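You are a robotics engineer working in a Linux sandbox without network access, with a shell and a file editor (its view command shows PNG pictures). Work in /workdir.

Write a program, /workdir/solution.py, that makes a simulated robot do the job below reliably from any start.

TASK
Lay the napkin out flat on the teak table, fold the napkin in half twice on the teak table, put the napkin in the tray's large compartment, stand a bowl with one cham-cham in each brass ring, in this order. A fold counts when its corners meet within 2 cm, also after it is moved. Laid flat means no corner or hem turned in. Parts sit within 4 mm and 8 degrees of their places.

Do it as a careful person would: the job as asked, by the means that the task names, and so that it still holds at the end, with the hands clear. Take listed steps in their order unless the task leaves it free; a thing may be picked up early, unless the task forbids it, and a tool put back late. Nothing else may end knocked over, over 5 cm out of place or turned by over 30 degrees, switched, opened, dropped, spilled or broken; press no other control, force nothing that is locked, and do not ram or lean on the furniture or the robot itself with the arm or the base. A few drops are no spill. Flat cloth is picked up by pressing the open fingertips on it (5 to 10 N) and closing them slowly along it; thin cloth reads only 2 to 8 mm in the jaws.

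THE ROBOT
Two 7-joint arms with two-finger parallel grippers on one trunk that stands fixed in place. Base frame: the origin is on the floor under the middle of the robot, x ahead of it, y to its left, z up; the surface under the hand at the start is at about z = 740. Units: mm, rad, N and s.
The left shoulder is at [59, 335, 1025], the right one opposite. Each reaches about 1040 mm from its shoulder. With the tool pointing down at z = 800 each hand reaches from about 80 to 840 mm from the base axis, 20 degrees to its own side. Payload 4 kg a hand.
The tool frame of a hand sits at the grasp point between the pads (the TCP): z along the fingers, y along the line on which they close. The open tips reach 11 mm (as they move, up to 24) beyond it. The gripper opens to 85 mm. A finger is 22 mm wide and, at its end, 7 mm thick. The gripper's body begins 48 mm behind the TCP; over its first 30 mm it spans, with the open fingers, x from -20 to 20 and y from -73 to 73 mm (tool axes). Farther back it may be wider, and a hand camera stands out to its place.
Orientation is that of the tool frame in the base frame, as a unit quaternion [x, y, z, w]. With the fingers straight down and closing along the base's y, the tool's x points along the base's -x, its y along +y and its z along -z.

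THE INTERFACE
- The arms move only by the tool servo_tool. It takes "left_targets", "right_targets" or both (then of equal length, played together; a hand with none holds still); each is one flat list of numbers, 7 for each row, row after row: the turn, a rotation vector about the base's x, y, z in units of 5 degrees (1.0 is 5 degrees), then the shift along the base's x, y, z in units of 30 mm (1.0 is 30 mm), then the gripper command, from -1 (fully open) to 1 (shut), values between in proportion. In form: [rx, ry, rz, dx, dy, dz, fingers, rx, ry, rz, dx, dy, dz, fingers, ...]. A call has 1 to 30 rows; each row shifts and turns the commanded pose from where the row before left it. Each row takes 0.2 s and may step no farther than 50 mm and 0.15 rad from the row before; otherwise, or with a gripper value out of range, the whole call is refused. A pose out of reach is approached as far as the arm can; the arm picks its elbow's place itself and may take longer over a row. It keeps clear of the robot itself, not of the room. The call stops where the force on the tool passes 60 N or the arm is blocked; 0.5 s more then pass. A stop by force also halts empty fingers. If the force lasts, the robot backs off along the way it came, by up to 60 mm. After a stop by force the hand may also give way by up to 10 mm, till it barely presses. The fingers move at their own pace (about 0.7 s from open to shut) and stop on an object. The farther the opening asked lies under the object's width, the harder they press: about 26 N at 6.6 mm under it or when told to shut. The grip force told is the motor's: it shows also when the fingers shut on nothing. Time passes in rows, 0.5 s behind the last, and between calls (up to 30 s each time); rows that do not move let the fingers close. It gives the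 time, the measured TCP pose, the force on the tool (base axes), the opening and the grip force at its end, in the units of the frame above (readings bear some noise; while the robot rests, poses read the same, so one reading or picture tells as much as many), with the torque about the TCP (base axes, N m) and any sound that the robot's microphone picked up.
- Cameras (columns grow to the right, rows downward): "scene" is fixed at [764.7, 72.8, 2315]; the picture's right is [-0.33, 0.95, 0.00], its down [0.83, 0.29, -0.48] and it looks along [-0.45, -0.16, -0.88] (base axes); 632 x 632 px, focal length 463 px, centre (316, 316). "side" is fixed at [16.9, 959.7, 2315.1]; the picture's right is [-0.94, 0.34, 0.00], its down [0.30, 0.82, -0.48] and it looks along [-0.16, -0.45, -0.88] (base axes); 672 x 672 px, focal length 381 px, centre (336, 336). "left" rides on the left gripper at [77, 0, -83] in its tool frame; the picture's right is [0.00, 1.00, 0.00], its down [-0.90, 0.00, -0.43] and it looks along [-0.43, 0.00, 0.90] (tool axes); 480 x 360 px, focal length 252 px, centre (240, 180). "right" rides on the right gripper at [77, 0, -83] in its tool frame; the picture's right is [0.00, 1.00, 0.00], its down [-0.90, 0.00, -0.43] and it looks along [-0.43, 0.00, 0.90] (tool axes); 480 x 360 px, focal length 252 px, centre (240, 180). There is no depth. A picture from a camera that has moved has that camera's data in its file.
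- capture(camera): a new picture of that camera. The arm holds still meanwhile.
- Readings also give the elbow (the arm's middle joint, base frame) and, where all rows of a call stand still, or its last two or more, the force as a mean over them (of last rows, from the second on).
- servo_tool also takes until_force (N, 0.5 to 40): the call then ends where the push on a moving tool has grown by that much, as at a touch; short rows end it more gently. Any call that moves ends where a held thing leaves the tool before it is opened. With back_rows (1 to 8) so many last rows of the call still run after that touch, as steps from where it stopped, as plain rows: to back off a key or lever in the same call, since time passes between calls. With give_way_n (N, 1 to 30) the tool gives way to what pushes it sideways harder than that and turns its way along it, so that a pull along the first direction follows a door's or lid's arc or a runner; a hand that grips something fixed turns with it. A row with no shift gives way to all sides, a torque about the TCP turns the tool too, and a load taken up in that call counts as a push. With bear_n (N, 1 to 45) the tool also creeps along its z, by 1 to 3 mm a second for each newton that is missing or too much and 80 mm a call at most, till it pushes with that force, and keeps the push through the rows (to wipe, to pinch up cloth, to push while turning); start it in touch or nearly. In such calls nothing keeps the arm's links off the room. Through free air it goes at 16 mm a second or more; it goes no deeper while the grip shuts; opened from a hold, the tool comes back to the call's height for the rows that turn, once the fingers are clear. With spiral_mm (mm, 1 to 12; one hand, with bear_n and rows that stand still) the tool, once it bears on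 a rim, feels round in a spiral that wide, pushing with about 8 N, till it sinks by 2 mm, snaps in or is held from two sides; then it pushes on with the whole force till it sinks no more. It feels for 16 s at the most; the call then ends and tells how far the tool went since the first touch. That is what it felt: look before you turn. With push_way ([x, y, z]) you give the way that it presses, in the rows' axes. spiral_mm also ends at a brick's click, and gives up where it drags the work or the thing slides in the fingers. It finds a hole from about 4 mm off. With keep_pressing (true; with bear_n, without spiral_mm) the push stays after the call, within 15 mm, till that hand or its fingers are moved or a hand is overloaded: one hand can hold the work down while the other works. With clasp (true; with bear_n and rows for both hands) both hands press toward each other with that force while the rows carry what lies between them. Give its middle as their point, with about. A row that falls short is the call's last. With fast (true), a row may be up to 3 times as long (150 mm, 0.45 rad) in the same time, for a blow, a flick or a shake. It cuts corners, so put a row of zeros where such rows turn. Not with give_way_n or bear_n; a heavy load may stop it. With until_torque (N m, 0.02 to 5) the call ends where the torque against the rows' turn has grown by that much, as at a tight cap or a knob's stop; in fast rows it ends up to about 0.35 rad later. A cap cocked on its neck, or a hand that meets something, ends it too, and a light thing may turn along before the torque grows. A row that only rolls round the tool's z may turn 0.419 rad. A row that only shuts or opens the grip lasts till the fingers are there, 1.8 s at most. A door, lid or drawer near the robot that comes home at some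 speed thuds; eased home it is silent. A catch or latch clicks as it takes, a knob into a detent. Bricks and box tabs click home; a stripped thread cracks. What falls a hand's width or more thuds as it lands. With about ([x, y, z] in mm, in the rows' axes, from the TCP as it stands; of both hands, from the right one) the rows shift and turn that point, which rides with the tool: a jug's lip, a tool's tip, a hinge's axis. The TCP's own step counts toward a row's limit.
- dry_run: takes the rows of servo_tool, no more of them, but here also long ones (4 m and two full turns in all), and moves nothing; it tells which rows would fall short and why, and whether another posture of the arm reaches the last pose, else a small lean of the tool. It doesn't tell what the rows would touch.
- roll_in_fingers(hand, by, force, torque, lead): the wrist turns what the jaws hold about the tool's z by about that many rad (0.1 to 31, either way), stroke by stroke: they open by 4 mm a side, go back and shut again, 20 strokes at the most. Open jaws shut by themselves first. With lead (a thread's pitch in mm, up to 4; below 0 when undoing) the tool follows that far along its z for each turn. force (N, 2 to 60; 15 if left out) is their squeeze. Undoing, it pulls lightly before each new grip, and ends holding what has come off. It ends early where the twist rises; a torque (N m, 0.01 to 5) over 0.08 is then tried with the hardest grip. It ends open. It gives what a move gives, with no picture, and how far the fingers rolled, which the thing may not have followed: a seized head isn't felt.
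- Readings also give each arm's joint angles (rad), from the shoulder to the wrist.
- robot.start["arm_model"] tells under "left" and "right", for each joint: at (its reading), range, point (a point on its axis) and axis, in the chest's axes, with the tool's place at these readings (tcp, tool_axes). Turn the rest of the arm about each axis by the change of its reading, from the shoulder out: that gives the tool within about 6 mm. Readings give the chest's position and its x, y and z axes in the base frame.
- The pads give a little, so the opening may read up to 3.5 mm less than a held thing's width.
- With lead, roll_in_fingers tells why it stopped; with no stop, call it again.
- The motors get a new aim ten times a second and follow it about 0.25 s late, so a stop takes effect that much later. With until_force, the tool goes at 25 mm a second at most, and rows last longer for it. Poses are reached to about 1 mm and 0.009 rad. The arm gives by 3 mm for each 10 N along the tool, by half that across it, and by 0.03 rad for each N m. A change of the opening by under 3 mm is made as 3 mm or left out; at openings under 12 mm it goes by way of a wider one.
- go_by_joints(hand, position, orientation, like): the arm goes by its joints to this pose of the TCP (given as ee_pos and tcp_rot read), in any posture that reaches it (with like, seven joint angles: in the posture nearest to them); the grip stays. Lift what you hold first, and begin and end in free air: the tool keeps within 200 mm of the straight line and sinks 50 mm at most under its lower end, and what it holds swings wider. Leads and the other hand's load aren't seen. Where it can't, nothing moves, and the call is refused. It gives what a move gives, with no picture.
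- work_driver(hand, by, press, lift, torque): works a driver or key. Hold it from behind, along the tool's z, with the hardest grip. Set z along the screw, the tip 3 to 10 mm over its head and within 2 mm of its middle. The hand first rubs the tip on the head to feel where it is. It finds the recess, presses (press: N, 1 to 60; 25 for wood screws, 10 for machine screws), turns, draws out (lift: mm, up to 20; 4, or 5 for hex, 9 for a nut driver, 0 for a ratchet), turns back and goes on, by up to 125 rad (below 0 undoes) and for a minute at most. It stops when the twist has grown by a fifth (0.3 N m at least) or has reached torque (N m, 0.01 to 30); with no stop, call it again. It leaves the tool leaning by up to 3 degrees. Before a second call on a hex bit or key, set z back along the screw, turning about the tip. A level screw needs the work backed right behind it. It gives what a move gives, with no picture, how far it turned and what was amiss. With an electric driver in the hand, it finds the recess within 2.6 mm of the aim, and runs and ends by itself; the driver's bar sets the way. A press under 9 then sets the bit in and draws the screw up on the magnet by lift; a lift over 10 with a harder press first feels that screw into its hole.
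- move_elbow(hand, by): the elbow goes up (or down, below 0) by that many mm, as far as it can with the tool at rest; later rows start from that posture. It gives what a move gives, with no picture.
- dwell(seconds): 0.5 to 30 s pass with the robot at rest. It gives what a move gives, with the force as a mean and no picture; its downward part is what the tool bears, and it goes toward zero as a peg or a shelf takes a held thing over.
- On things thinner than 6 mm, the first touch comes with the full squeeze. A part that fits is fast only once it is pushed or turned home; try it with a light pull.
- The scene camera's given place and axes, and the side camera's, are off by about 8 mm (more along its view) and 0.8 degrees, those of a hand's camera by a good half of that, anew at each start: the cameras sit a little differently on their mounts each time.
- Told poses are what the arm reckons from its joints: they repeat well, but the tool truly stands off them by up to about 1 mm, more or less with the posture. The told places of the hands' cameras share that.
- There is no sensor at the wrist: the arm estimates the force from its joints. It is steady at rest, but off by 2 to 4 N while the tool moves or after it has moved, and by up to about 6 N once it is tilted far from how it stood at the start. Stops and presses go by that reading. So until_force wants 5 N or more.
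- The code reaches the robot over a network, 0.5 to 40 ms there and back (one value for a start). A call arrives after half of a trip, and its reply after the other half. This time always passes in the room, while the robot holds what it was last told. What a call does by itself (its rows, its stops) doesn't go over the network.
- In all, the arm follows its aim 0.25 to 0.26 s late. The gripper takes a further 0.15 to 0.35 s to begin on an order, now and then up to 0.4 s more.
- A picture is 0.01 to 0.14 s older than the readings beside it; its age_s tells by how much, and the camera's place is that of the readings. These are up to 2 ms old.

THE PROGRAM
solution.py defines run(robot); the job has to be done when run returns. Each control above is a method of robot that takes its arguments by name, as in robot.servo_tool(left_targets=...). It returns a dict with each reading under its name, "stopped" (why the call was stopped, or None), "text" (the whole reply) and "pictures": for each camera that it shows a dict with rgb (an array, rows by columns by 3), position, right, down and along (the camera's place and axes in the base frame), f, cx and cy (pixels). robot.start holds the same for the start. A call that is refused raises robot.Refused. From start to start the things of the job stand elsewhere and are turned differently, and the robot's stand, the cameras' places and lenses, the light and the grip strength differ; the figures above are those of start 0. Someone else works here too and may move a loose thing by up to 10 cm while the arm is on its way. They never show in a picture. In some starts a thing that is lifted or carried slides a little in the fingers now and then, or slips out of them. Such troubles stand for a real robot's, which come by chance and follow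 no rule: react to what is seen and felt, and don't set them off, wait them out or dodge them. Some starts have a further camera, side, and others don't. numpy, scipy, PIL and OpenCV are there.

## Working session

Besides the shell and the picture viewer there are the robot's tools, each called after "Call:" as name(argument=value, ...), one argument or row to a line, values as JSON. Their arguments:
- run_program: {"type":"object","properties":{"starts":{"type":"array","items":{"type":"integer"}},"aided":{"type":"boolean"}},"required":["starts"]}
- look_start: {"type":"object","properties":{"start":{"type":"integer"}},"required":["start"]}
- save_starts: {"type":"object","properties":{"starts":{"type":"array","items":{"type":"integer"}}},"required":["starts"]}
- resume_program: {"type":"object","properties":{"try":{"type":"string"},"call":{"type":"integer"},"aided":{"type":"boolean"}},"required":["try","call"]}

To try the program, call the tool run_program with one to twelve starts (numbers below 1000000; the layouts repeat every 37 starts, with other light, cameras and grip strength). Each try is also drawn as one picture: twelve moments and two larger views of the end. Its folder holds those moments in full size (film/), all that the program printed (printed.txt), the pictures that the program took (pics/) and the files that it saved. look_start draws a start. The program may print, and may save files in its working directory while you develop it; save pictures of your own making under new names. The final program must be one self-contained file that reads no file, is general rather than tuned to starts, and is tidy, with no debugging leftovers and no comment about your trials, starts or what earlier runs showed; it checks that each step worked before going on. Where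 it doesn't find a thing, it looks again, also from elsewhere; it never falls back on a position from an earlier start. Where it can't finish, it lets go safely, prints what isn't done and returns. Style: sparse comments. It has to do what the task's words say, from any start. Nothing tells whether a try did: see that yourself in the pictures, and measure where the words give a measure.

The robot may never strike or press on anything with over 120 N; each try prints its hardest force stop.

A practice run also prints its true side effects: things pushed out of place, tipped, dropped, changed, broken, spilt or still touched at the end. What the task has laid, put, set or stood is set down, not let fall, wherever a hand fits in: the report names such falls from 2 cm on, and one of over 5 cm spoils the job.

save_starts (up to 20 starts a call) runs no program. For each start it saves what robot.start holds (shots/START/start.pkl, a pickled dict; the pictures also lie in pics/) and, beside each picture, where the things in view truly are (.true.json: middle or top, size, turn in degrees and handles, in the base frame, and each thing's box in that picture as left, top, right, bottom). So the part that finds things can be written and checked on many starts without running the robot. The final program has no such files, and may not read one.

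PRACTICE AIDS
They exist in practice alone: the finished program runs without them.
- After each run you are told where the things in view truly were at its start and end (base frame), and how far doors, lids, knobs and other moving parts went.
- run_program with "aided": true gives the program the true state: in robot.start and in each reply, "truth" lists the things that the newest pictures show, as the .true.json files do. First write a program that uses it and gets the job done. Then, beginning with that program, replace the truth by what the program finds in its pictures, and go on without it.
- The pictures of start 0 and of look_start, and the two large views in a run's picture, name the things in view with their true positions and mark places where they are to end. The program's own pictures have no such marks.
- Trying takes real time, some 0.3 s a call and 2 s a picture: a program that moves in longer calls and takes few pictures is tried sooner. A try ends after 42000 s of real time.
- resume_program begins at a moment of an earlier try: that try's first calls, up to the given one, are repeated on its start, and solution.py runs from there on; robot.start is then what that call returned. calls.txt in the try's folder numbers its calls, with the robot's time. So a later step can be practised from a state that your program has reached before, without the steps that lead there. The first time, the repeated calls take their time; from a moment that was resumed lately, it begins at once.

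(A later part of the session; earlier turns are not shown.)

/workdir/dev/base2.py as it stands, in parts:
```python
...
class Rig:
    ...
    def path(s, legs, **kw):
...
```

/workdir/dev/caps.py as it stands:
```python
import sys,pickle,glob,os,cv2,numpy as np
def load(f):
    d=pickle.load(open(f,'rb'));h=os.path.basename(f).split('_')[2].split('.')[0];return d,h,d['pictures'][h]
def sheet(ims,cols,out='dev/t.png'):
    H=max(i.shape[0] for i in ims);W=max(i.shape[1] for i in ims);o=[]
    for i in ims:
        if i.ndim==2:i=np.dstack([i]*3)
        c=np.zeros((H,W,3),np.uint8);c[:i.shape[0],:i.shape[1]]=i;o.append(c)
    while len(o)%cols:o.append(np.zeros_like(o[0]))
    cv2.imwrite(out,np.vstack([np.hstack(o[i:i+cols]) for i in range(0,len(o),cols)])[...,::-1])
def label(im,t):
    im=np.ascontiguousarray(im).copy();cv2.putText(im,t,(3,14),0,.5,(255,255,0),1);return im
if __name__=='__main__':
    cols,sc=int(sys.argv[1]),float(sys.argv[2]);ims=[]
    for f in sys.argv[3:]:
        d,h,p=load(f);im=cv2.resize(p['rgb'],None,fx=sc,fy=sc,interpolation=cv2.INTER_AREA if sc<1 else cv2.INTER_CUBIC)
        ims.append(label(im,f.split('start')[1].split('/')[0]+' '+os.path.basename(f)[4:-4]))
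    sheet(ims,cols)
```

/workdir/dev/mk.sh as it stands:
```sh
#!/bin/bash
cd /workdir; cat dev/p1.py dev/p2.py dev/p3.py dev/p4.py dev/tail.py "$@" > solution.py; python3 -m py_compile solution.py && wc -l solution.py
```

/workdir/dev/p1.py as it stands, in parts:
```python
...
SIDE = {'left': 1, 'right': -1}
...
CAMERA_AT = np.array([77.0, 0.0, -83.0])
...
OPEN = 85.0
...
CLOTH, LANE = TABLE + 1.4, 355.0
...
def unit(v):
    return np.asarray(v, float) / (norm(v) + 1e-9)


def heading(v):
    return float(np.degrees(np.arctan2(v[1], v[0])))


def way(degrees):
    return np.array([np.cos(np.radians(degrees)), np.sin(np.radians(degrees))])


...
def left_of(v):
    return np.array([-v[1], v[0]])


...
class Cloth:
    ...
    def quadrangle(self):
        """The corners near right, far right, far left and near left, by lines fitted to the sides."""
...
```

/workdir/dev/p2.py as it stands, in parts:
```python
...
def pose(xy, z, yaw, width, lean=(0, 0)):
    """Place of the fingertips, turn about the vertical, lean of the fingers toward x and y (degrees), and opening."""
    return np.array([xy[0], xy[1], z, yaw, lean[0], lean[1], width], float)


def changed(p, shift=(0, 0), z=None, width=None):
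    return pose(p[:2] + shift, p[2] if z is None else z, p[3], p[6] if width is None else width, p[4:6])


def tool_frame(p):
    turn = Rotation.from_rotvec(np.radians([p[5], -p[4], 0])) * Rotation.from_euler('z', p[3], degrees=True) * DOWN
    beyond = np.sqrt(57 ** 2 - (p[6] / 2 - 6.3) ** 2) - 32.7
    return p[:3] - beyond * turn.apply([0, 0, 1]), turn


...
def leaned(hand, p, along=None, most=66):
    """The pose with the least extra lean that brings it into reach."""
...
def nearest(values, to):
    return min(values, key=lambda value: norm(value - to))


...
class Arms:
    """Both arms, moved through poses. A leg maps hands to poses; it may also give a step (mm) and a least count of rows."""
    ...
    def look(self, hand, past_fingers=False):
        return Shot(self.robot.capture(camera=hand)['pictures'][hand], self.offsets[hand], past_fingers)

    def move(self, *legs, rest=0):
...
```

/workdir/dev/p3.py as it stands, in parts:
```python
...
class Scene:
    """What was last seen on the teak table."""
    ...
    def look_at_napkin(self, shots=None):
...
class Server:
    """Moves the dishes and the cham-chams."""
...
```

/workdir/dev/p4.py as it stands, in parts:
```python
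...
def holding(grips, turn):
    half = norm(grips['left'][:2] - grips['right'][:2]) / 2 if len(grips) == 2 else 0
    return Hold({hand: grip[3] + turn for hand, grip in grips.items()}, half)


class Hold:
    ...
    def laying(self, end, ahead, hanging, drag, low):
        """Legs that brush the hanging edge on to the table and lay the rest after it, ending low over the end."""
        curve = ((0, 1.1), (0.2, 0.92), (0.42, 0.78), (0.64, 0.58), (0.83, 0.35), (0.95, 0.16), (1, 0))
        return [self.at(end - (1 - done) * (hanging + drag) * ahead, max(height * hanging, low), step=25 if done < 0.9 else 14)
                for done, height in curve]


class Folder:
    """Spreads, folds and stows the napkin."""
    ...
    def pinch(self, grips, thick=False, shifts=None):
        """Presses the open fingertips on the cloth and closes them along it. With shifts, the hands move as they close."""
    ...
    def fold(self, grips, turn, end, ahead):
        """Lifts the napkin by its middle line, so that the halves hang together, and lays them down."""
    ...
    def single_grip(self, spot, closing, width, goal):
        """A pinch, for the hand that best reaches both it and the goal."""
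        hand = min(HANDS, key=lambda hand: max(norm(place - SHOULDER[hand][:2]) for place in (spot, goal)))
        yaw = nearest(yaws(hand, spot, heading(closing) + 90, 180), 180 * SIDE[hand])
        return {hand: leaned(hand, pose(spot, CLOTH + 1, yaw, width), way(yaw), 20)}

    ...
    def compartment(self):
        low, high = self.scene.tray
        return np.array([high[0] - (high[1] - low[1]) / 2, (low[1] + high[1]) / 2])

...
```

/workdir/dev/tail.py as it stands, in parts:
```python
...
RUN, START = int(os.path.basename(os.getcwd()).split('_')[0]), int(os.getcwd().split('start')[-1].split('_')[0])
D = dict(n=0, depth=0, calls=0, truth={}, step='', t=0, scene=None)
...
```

View /workdir/dev/t1.png

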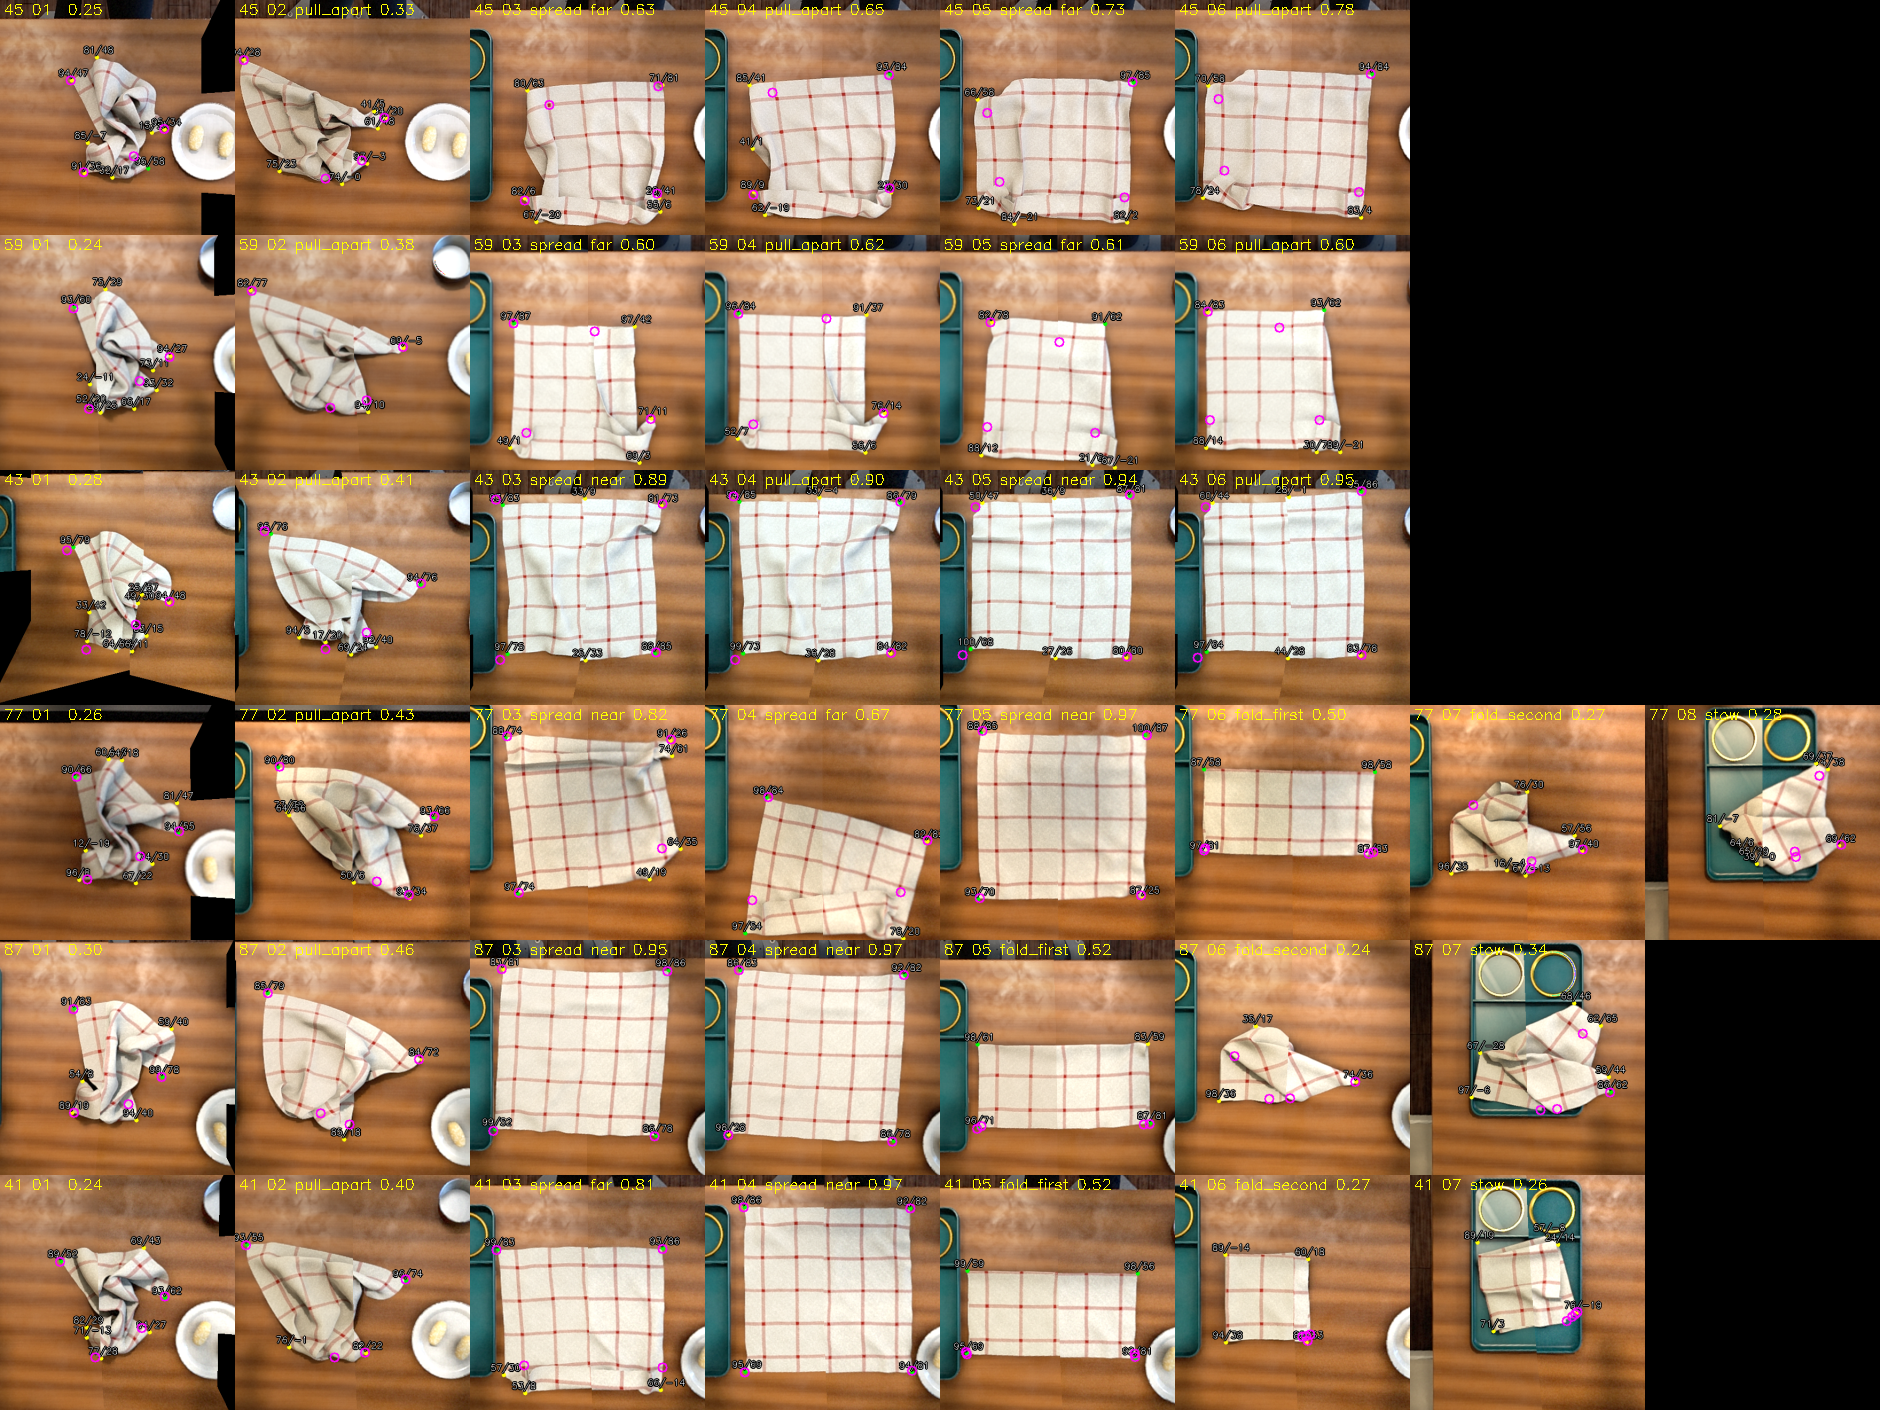

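View /workdir/dev/t.png

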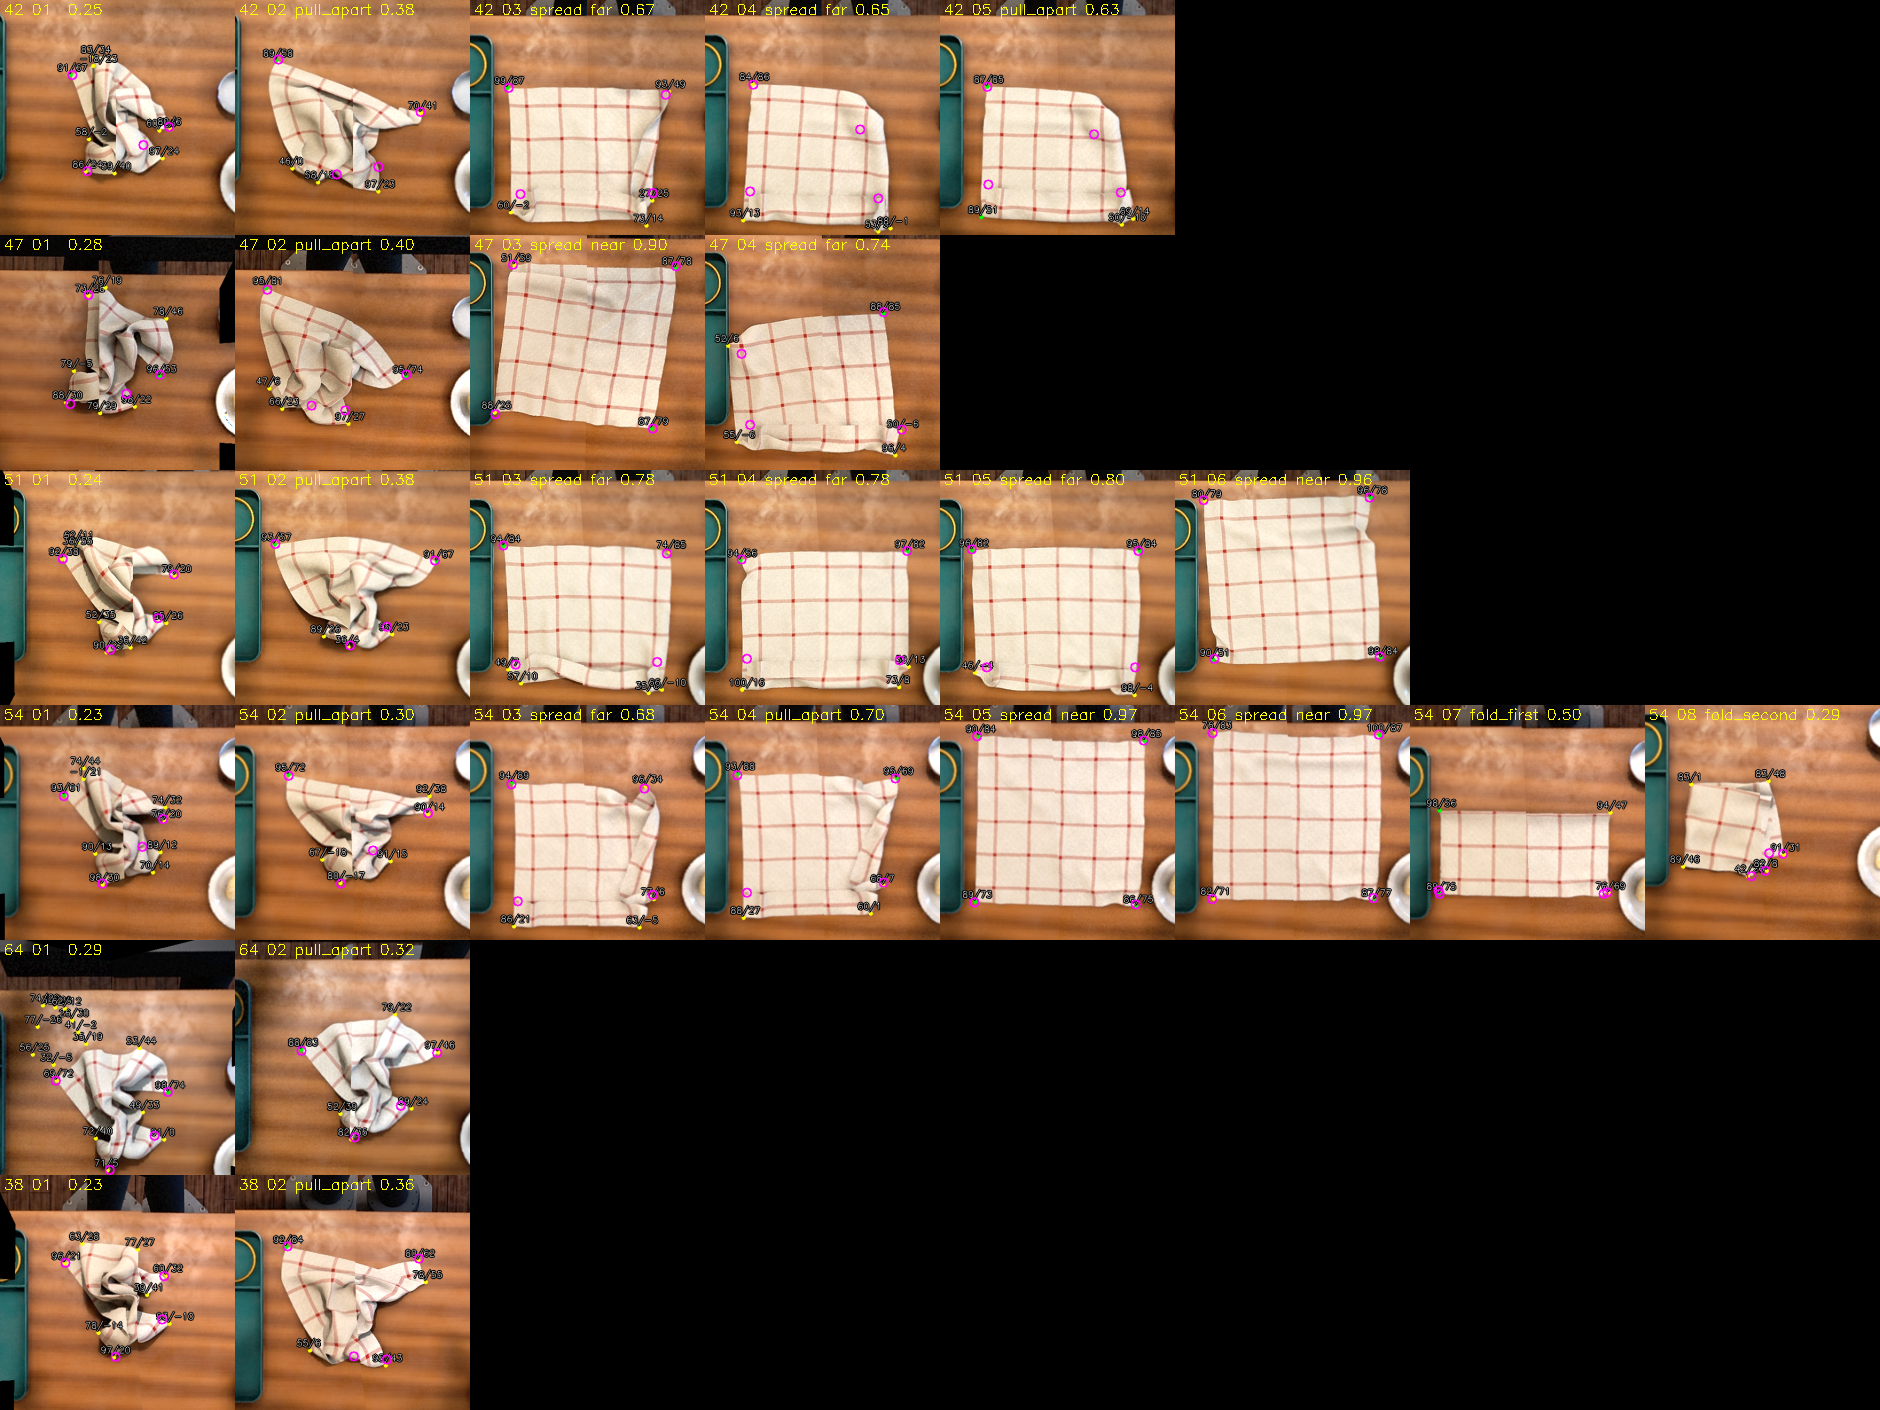

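```bash
cd /workdir; for s in 77 87 41 54; do echo == $s; sed -n '/> fold_first/,$p' runs/021_start$s/log.txt | grep -v "= cloth" | cut -c1-175 | grep "^ *> pinch\|w[0-9]\.\|w1[0-9]\.\|> fold\|> stow\|TRUE" | sed -n '/TRUE/,$p' ; done; ls runs/021_start{77,87,41,54}/state*; tail -12 runs/021_start47/log.txt | cut -c1-200; grep -B3 -A12 "> pull_apart" runs/021_start47/log.txt | tail -16 | cut -c1-200
```

```text
== 77
= TRUE [[491, -179, 741], [498, 136, 741], [501, 127, 751], [495, -181, 741]] 0.5 756.0 meet [315, 14, 308, 4, 306, 317]
> fold_second
 > pinch {'right': array([ 424.2,  -23.4,  742.4, -181.1,    0. ,    0. ,   55. ])}
  #85 servo 158.6 r [426.5 -26.3 766.1] F[0.3 1.5 0.9] w10.9/39.5  
  #86 servo 159.7 r [426.6 -26.2 788.3] F[ 0.8 -0.1 -0.6] w10.9/38.9  
 #87 servo 165.0 r [ 439.1 -132.5  779.8] F[ 0.9  0.2 -1.8] w10.9/39.4  
= TRUE [[391, -125, 741], [474, 80, 741], [496, -16, 754], [510, -18, 741]] 0.27 783.0 meet [221, 99, 19, 160, 152, 104]
> stow
 > pinch {'right': array([ 417.6, -148.5,  742.4, -105.2,    0. ,    0. ,   46. ])}
  #96 servo 181.4 r [ 420.5 -150.6  766.2] F[ 0.7  1.  -0.1] w2.0/44.2  
  #97 servo 182.5 r [ 420.3 -150.3  787.5] F[ 1.6  1.2 -1.6] w2.0/43.7  
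 #98 servo 186.8 r [ 440.  -372.4  780. ] F[1.  0.8 1. ] w2.0/44.0  
= TRUE [[349, -198, 741], [478, -157, 741], [491, -244, 754], [501, -242, 745]] 0.28 792.0 meet [135, 89, 14, 158, 150, 88]
== 87
= TRUE [[700, 122, 741], [692, 434, 742], [691, 445, 741], [695, 130, 741]] 0.52 756.0 meet [312, 11, 315, 9, 323, 304]
> fold_second
 > pinch {'left': array([621. , 285.4, 742.4, 180.8,   0. ,   0. ,  55. ])}
  #66 servo 125.7 l [622.3 285.2 767.1] F[ 0.1  1.2 -0.8] w11.6/28.0  
  #67 servo 126.8 l [622.  285.3 789.3] F[-1.5  1.2 -1. ] w11.6/28.3  
 #68 servo 132.2 l [633.6 174.6 780.6] F[ 0.4  1.  -0.2] w11.6/28.1  
= TRUE [[698, 241, 741], [697, 280, 743], [666, 402, 747], [618, 176, 741]] 0.24 790.0 meet [39, 126, 231, 103, 164, 131]
> stow
 > pinch {'left': array([608.7, 161. , 742.4, 127.9,   0. ,   0. ,  46. ])}
  #77 servo 151.8 l [608.8 161.  767.8] F[-0.2  0.2  1.5] w6.4/5.4  
  #78 servo 153.4 l [608.5 160.7 788.5] F[-0.3  0.9 -1.2] w2.3/28.3  
 #79 servo 157.9 l [632.7 -63.1 782.1] F[-1.1  2.1  3. ] w2.3/28.8  
= TRUE [[729, 58, 745], [731, 27, 747], [698, 157, 741], [588, 106, 741]] 0.34 783.0 meet [31, 134, 121, 149, 104, 163]
== 41
= TRUE [[592, -233, 741], [595, 83, 741], [601, 84, 741], [596, -231, 741]] 0.52 754.0 meet [316, 6, 315, 4, 317, 314]
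> fold_second
 > pinch {'right': array([ 521.7,  -71.4,  742.4, -181.2,    0. ,    0. ,   55. ])}
  #65 servo 117.1 r [520.9 -72.1 766.3] F[-0.8 -1.1  0.3] w2.8/23.3  
  #66 servo 118.3 r [521.1 -71.4 788.3] F[-1.  -1.5  1.5] w2.8/24.1  
 #67 servo 123.6 r [ 531.6 -173.7  780. ] F[-0.5 -1.4  1.5] w2.8/24.1  
= TRUE [[602, -46, 741], [599, -38, 741], [611, -43, 741], [603, -53, 741]] 0.27 760.0 meet [9, 13, 13, 7, 9, 16]
> stow
 > pinch {'right': array([ 530.1, -186. ,  742.4, -269.4,    0. ,    0. ,   46. ])}
  #76 servo 144.2 r [ 527.7 -186.   767.1] F[-0.1 -1.2  0.9] w3.6/3.7  
  #77 servo 145.8 r [ 527.1 -186.3  788.1] F[-1.2 -0.1  0.9] w2.0/24.4  
 #78 servo 150.4 r [ 530.5 -413.5  779.7] F[ 0.2 -1.4 -0.2] w2.0/24.2  
= TRUE [[573, -258, 745], [569, -254, 745], [586, -274, 745], [578, -264, 745]] 0.26 767.0 meet [6, 26, 13, 8, 21, 13]
== 54
= TRUE [[691, -178, 741], [694, 138, 741], [697, 131, 742], [697, -176, 741]] 0.5 756.0 meet [316, 8, 307, 6, 309, 314]
> fold_second
 > pinch {'right': array([ 622.9,  -17.4,  742.4, -181. ,    0. ,    0. ,   55. ])}
  #92 servo 169.2 r [622.2 -16.1 766.4] F[2.3 2.1 1.5] w2.8/20.5  
  #93 servo 170.3 r [621.7 -16.1 786.9] F[ 0.5  2.7 -0.5] w2.4/19.8  
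 #94 servo 175.7 r [ 631.6 -121.3  779.2] F[0.5 2.1 1.3] w2.4/20.1  
= TRUE [[681, 20, 741], [713, -13, 741], [723, -39, 741], [680, -6, 741]] 0.29 763.0 meet [46, 28, 54, 26, 72, 34]
> stow
 > pinch {'right': array([ 629.7, -150.6,  742.4,  -90.5,    0. ,    0. ,   46. ])}
  #103 servo 193.6 r [ 629.1 -149.   766.6] F[1.5 0.5 0.2] w8.0/8.1  
  #104 servo 195.2 r [ 629.  -149.6  788. ] F[0.7 2.6 0.3] w1.6/27.6  
 #105 servo 199.3 r [ 631.8 -359.5  779. ] F[ 0.7  0.7 -0.3] w1.6/28.1  
= TRUE [[674, -198, 762], [709, -222, 745], [723, -256, 745], [678, -217, 745]] 0.28 767.0 meet [46, 37, 60, 26, 78, 31]
runs/021_start41/state_14_spread.pkl
runs/021_start41/state_32_spread.pkl
runs/021_start41/state_50_fold_first.pkl
runs/021_start41/state_61_fold_second.pkl
runs/021_start41/state_72_stow.pkl
runs/021_start54/state_14_spread.pkl
runs/021_start54/state_40_spread.pkl
runs/021_start54/state_59_spread.pkl
runs/021_start54/state_77_fold_first.pkl
runs/021_start54/state_88_fold_second.pkl
runs/021_start54/state_99_stow.pkl
runs/021_start77/state_18_spread.pkl
runs/021_start77/state_35_spread.pkl
runs/021_start77/state_52_spread.pkl
runs/021_start77/state_70_fold_first.pkl
runs/021_start77/state_81_fold_second.pkl
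runs/021_start77/state_92_stow.pkl
runs/021_start87/state_15_spread.pkl
runs/021_start87/state_33_spread.pkl
runs/021_start87/state_51_fold_first.pkl
runs/021_start87/state_62_fold_second.pkl
runs/021_start87/state_73_stow.pkl
    ~~~~~~~~~^^^^^^^^^^^^^^^^^^^^^^^^^^^^^^^^^^^^^^^^^^^^^^
  File "solution.py", line 477, in move
    self.play(path[first:first + 31])
    ~~~~~~~~~^^^^^^^^^^^^^^^^^^^^^^^^
  File "solution.py", line 487, in play
    self.follow(path[-1], self.robot.servo_tool, **rows)
    ~~~~~~~~~~~^^^^^^^^^^^^^^^^^^^^^^^^^^^^^^^^^^^^^^^^^
  File "solution.py", line 497, in follow
    raise Trouble(self.reading['stopped'] or 'a hand fell short')
<run_path>.Trouble: a hand fell short

real 715
= cloth [516.7 -87.5] area 0.770 True flat False quad [[406, -253], [636, -233], [643, 70], [378, 44]] [([442, -249], 0.52, 0.06), ([622, -233], 0.55, -0.06), ([647, 64], 0.96, 0.04), ([602, 73], 0.5,
= TRUE [[457, -224, 741], [379, 42, 744], [599, 76, 741], [590, -208, 741]] 0.74 766.0 meet [277, 223, 284, 134, 332, 327]
tips [array([381.8,  41.7]), array([ 441.9, -249.3])]
> pull_apart
 #51 servo 91.0 l [393.2  32.7 865. ] F[0.3 1.  0.8] w0.0/26.1 r [ 448.7 -236.6  864.6] F[ 2.2 -1.   0.7] w0.0/25.7  
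 #52 servo 92.3 l [392.8  33.5 791.5] F[ 0.   0.  -0.4] w0.0/25.5 r [ 448.2 -237.1  791.8] F[ 2.3 -1.6  1. ] w0.0/25.7  
 #53 servo 93.8 l [392.6  32.9 765.5] F[-0.5  0.7  3.2] w0.0/26.1 r [ 449.6 -236.   775.8] F[-3.8 -1.1 26.5] w0.0/26.1  
 TROUBLE a hand fell short
Traceback (most recent call last):
  File "solution.py", line 1223, in run
    try: globals().get('trial', _run)(Proxy(robot))
         ~~~~~~~~~~~~~~~~~~~~~~~~~~~~^^^^^^^^^^^^^^
  File "solution.py", line 1235, in trial
    if k and chord < 300 and D['last'] != 'pull_apart': f.pull_apart(tips)
                                                        ~~~~~~~~~~~~^^^^^^
  File "solution.py", line 1195, in g
```

```bash
cd /workdir; cat > dev/emb.py <<'E'
# usage: emb.py state.pkl... -> dev/states.py  (states as literals, keyed by (start, call))
import sys,pickle,base64,re
out={}
for f in sys.argv[1:]:
    s=int(f.split('start')[1].split('/')[0]);out[s]=base64.b64encode(open(f,'rb').read()).decode()
open('/workdir/dev/states.py','w').write('STATES = '+repr(out)+'''
def resumed(robot):
    import base64
    d = pickle.loads(base64.b64decode(STATES[START]))
    arms = Arms.__new__(Arms); arms.robot, arms.reading, arms.offsets, arms.pose = robot, dict(robot.start), d['offsets'], d['pose']; D['arms'] = arms
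    scene = Scene(arms)
    for k in ('table', 'tray', 'plate', 'bowls', 'napkin'): setattr(scene, k, d[k])
    return scene, Folder(scene, Server(scene))
def side_pose(hand, at, direction, distance=300, lean=60):
    d = way(direction); p = pose((0, 0), 0, nearest([direction + 180 + k * 360 for k in (-1, 0, 1)], 180 * SIDE[hand]), OPEN, lean * d)
    tcp, turn = tool_frame(p)
    p[:3] = at - turn.apply(CAMERA_AT + distance * np.array([-0.174, 0, 0.985])) - tcp
    return p
''')
E
python3 dev/emb.py runs/021_start{77,87,41,54}/state_*fold_second.pkl
cat > dev/x4.py <<'E'
def trial(robot):
    scene, f = resumed(robot); arms = scene.arms
    cloth = scene.look_at_napkin()
    q = cloth.quadrangle(); ahead = unit(q[:2].sum(0) - q[2:].sum(0)); far = left_of(ahead)
    crease = (q[0] + q[3]) / 2
    end = np.array([f.compartment[0], scene.tray[1, 1] + 70])
    V = (RUN - 22) % 3; D['tag'] = f' V{V}'
    def snap(hand):
        arms.look(hand); p = robot.capture(camera='scene')['pictures']['scene']; cv2.imwrite(f"scene_{D['calls']}.png", p['rgb'][..., ::-1])
    if V in (0, 1):
        inset = (13, 40)[V]
        grips = f.single_grip(crease + inset * far, ahead, 46, end); hand = list(grips)[0]
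        f.pinch(grips); snap(hand)
        tilt = (40, 22)[V]; hanging = (200, 178)[V]
        yaw = 180 * SIDE[hand]; here = grips[hand][:2] + 50 * far
        def at(xy, h, w=0, k=1, step=20): return {hand: pose(xy, CLOTH + h, yaw, w, (-tilt * k, 0)), 'step': step}
        def at(xy, h, w=0, k=1, step=20): return {hand: leaned(hand, pose(xy, CLOTH + h, yaw, w)), 'step': step}
        end = np.array([here[0] + 20, end[1] - 20])
        arms.move(at(here, hanging + 30), rest=3); snap(hand)
        hold = holding(grips, -90 - heading(ahead))
        arms.move(hold.at(end + (0, hanging + 45), hanging + 25, step=20), *hold.laying(end, way(-90), hanging, 45, 14))
        arms.move(dict(hold.at(end - (0, 12), 14, 24), rows=2), {}, {}, hold.at(end - (0, 43), 13, 24, step=12), hold.at(end - (0, 43), 60, 24))
    else:
        grips = f.single_grip(crease + 13 * far, ahead, 46, end); hand = list(grips)[0]
        f.pinch(grips); snap(hand)
        p = arms.pose[hand]
        arms.move({hand: changed(p, z=CLOTH + 4), 'step': 9}, {hand: changed(p, z=CLOTH + 4, width=30), 'rows': 3}, {}, {}, {hand: changed(p, z=CLOTH + 70, width=46)})
        snap(hand); scene.look_at_napkin()
        f.fold(f.single_grip(q.mean(0), ahead, 46, end), -90 - heading(ahead), end, way(-90))
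    D['last'] = 'fold2'; scene.look_at_napkin()
E
dev/mk.sh dev/states.py dev/x4.py
```

```text
1268 solution.py
```

Call:
resume_program(
  try="021_start77",
  call=81,
  aided=true,
)

```text
start 77: the program ran to its end; ended at 170 s after 19 calls; force stops 0; side effects: none; picture: runs/022_start77/film.png
truly, at the start (base frame, mm): napkin middle [395.0, 90.0, 767.0], its own corners [[482.0, 33.0, 741.0], [439.0, 132.0, 742.0], [392.0, 205.0, 741.0], [290.0, 13.0, 741.0]], 26% lying open; teak table top [483.0, 8.0, 740.0], turned 90.0 degrees; tray's large compartment top [434.0, -300.0, 744.0], turned 90.0 degrees; steel katori bowl middle [268.0, 447.0, 754.0], turned 66.0 degrees; coconut cham-cham middle [456.0, 315.0, 755.0], turned -176.0 degrees; steel katori bowl middle [279.0, 324.0, 754.0], turned 40.0 degrees; coconut cham-cham middle [460.0, 260.0, 755.0], turned -176.0 degrees; sweets plate middle [458.0, 287.0, 748.0], turned 94.0 degrees; chrome bezel middle [515.0, 572.0, 743.0], turned -90.0 degrees; stove knob middle [605.0, 575.0, 751.0], turned -55.0 degrees; large brass crown middle [405.0, 605.0, 747.0], turned -90.0 degrees; teal tray middle [383.0, -300.0, 749.0], turned -90.0 degrees; blue spill dish middle [552.0, 700.0, 747.0], turned -90.0 degrees
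truly, at the end (base frame, mm): napkin middle [477.0, -92.0, 751.0], its own corners [[493.0, -11.0, 742.0], [478.0, -9.0, 742.0], [485.0, -8.0, 745.0], [494.0, -16.0, 741.0]], 22% lying open; teak table top [483.0, 8.0, 740.0], turned 90.0 degrees; tray's large compartment top [434.0, -303.0, 744.0], turned 91.0 degrees; steel katori bowl middle [268.0, 447.0, 754.0], turned 66.0 degrees; coconut cham-cham middle [456.0, 315.0, 755.0], turned -176.0 degrees; steel katori bowl middle [279.0, 324.0, 754.0], turned 40.0 degrees; coconut cham-cham middle [460.0, 260.0, 755.0], turned -176.0 degrees; teal tray middle [383.0, -303.0, 749.0], turned -89.0 degrees; sweets plate middle [458.0, 287.0, 748.0], turned 94.0 degrees
```

Call:
resume_program(
  try="021_start77",
  call=81,
  aided=true,
)

```text
start 77: the program ran to its end; ended at 171 s after 19 calls; force stops 0; side effects: none; picture: runs/023_start77/film.png
truly, at the start (base frame, mm): napkin middle [395.0, 90.0, 767.0], its own corners [[482.0, 33.0, 741.0], [439.0, 132.0, 742.0], [392.0, 205.0, 741.0], [290.0, 13.0, 741.0]], 26% lying open; teak table top [483.0, 8.0, 740.0], turned 90.0 degrees; tray's large compartment top [434.0, -300.0, 744.0], turned 90.0 degrees; steel katori bowl middle [268.0, 447.0, 754.0], turned 66.0 degrees; coconut cham-cham middle [456.0, 315.0, 755.0], turned -176.0 degrees; steel katori bowl middle [279.0, 324.0, 754.0], turned 40.0 degrees; coconut cham-cham middle [460.0, 260.0, 755.0], turned -176.0 degrees; sweets plate middle [458.0, 287.0, 748.0], turned 94.0 degrees; chrome bezel middle [515.0, 572.0, 743.0], turned -90.0 degrees; stove knob middle [605.0, 575.0, 751.0], turned -55.0 degrees; large brass crown middle [405.0, 605.0, 747.0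], turned -90.0 degrees; teal tray middle [383.0, -300.0, 749.0], turned -90.0 degrees; blue spill dish middle [552.0, 700.0, 747.0], turned -90.0 degrees
truly, at the end (base frame, mm): napkin middle [487.0, -96.0, 744.0], its own corners [[552.0, -17.0, 742.0], [545.0, -5.0, 741.0], [555.0, -17.0, 751.0], [550.0, -21.0, 741.0]], 26% lying open; teak table top [483.0, 8.0, 740.0], turned 90.0 degrees; tray's large compartment top [434.0, -303.0, 744.0], turned 91.0 degrees; steel katori bowl middle [268.0, 447.0, 754.0], turned 66.0 degrees; coconut cham-cham middle [456.0, 315.0, 755.0], turned -176.0 degrees; steel katori bowl middle [279.0, 324.0, 754.0], turned 40.0 degrees; coconut cham-cham middle [460.0, 260.0, 755.0], turned -176.0 degrees; teal tray middle [383.0, -303.0, 749.0], turned -89.0 degrees; sweets plate middle [458.0, 287.0, 748.0], turned 94.0 degrees
```

Call:
resume_program(
  try="021_start77",
  call=81,
  aided=true,
)

```text
start 77: the program ran to its end; ended at 187 s after 28 calls; force stops 0; side effects: none; picture: runs/024_start77/film.png
truly, at the start (base frame, mm): napkin middle [395.0, 90.0, 767.0], its own corners [[482.0, 33.0, 741.0], [439.0, 132.0, 742.0], [392.0, 205.0, 741.0], [290.0, 13.0, 741.0]], 26% lying open; teak table top [483.0, 8.0, 740.0], turned 90.0 degrees; tray's large compartment top [434.0, -300.0, 744.0], turned 90.0 degrees; steel katori bowl middle [268.0, 447.0, 754.0], turned 66.0 degrees; coconut cham-cham middle [456.0, 315.0, 755.0], turned -176.0 degrees; steel katori bowl middle [279.0, 324.0, 754.0], turned 40.0 degrees; coconut cham-cham middle [460.0, 260.0, 755.0], turned -176.0 degrees; sweets plate middle [458.0, 287.0, 748.0], turned 94.0 degrees; chrome bezel middle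 [515.0, 572.0, 743.0], turned -90.0 degrees; stove knob middle [605.0, 575.0, 751.0], turned -55.0 degrees; large brass crown middle [405.0, 605.0, 747.0], turned -90.0 degrees; teal tray middle [383.0, -300.0, 749.0], turned -90.0 degrees; blue spill dish middle [552.0, 700.0, 747.0], turned -90.0 degrees
truly, at the end (base frame, mm): napkin middle [431.0, -87.0, 744.0], its own corners [[498.0, 1.0, 741.0], [486.0, 2.0, 742.0], [487.0, -5.0, 753.0], [503.0, -23.0, 741.0]], 26% lying open; teak table top [483.0, 8.0, 740.0], turned 90.0 degrees; tray's large compartment top [434.0, -303.0, 744.0], turned 91.0 degrees; steel katori bowl middle [268.0, 447.0, 754.0], turned 66.0 degrees; coconut cham-cham middle [456.0, 315.0, 755.0], turned -176.0 degrees; steel katori bowl middle [279.0, 324.0, 754.0], turned 40.0 degrees; coconut cham-cham middle [460.0, 260.0, 755.0], turned -176.0 degrees; teal tray middle [383.0, -303.0, 749.0], turned -89.0 degrees; sweets plate middle [458.0, 287.0, 748.0], turned 94.0 degrees
```

```bash
cd /workdir; grep -h "w[0-9]\.\|w1[0-9]\.\|TRUE\|real" runs/02[234]_start77/log.txt | cut -c1-150; python3 - <<'E'
import sys,glob
sys.path.insert(0,'dev')
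from caps import *
ims=[]
for r in (22,23,24):
    d0=f'runs/0{r}_start77/'
    row=[cv2.resize(load(f)[2]['rgb'],(400,300)) for f in sorted(glob.glob(d0+'cap_*_.pkl'))]
    for f in sorted(glob.glob(d0+'cloth_*.pkl'))[1:]:
        d=pickle.load(open(f,'rb'));im=d['rgb'].astype('f');im=np.ascontiguousarray((255*np.clip(im/np.percentile(im,99),0,1)).astype('u1'))
        for q in d['truth'][0]['own_corners']: cv2.circle(im,tuple(int(v) for v in (np.array(q[:2])-d['origin'])[::-1]),4,(255,0,255),1)
        row.append(im[110:410,60:460])
    ims+=row+[np.zeros((300,400,3),'u1')]*(4-len(row))
sheet(ims,4)
E
```

```text
= TRUE [[491, -179, 741], [498, 136, 741], [501, 127, 751], [495, -181, 741]] 0.5 756.0 meet [315, 14, 308, 4, 306, 317]
 #7 servo 153.9 r [362.  -22.3 765.5] F[0.6 0.  3.9] w2.5/41.6  
 #8 servo 155.0 r [360.7 -23.3 788. ] F[ 1.1 -0.5 -0.9] w2.5/41.3  
#11 servo 158.3 r [410.5 -25.2 996.7] F[1.4 0.5 0. ] w2.5/42.0  
#14 servo 163.9 r [ 430.2 -152.2  781. ] F[ 1.4 -0.6  0.1] w2.5/41.7  
= TRUE [[493, -11, 742], [478, -9, 742], [485, -8, 745], [494, -16, 741]] 0.22 782.0 meet [15, 8, 13, 5, 9, 17]
real 260
= TRUE [[491, -179, 741], [498, 136, 741], [501, 127, 751], [495, -181, 741]] 0.5 756.0 meet [315, 14, 308, 4, 306, 317]
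 #7 servo 154.7 r [389.1 -22.7 765.7] F[1.5 1.9 4.2] w2.8/40.0  
 #8 servo 155.8 r [388.1 -24.3 788.2] F[1.2 1.3 0.4] w2.8/39.7  
#11 servo 159.0 r [438.2 -25.2 973.8] F[ 0.7  0.6 -2.4] w2.8/39.5  
#14 servo 164.3 r [ 458.2 -152.3  779.1] F[0.6 0.7 1. ] w2.8/39.9  
= TRUE [[552, -17, 742], [545, -5, 741], [555, -17, 751], [550, -21, 741]] 0.26 759.0 meet [14, 19, 12, 5, 9, 17]
real 256
= TRUE [[491, -179, 741], [498, 136, 741], [501, 127, 751], [495, -181, 741]] 0.5 756.0 meet [315, 14, 308, 4, 306, 317]
 #7 servo 154.5 r [361.6 -22.7 765.6] F[-0.5 -0.9  5.8] w2.5/43.4  
 #8 servo 155.6 r [360.9 -23.4 788. ] F[2.7 0.6 0.6] w2.5/44.0  
= TRUE [[478, -177, 741], [480, 129, 741], [483, 120, 751], [482, -179, 741]] 0.47 765.0 meet [306, 14, 299, 4, 297, 308]
 #21 servo 174.2 r [426.7 -25.9 766.4] F[0.3 0.5 2. ] w2.8/11.0  
 #22 servo 175.3 r [426.8 -25.4 787.5] F[ 0.7  1.  -2. ] w2.8/10.3  
#23 servo 180.6 r [ 439.6 -132.5  779.4] F[ 0.9 -0.3  0.4] w2.8/10.6  
= TRUE [[498, 1, 741], [486, 2, 742], [487, -5, 753], [503, -23, 741]] 0.26 770.0 meet [12, 13, 27, 25, 17, 30]
real 280
```

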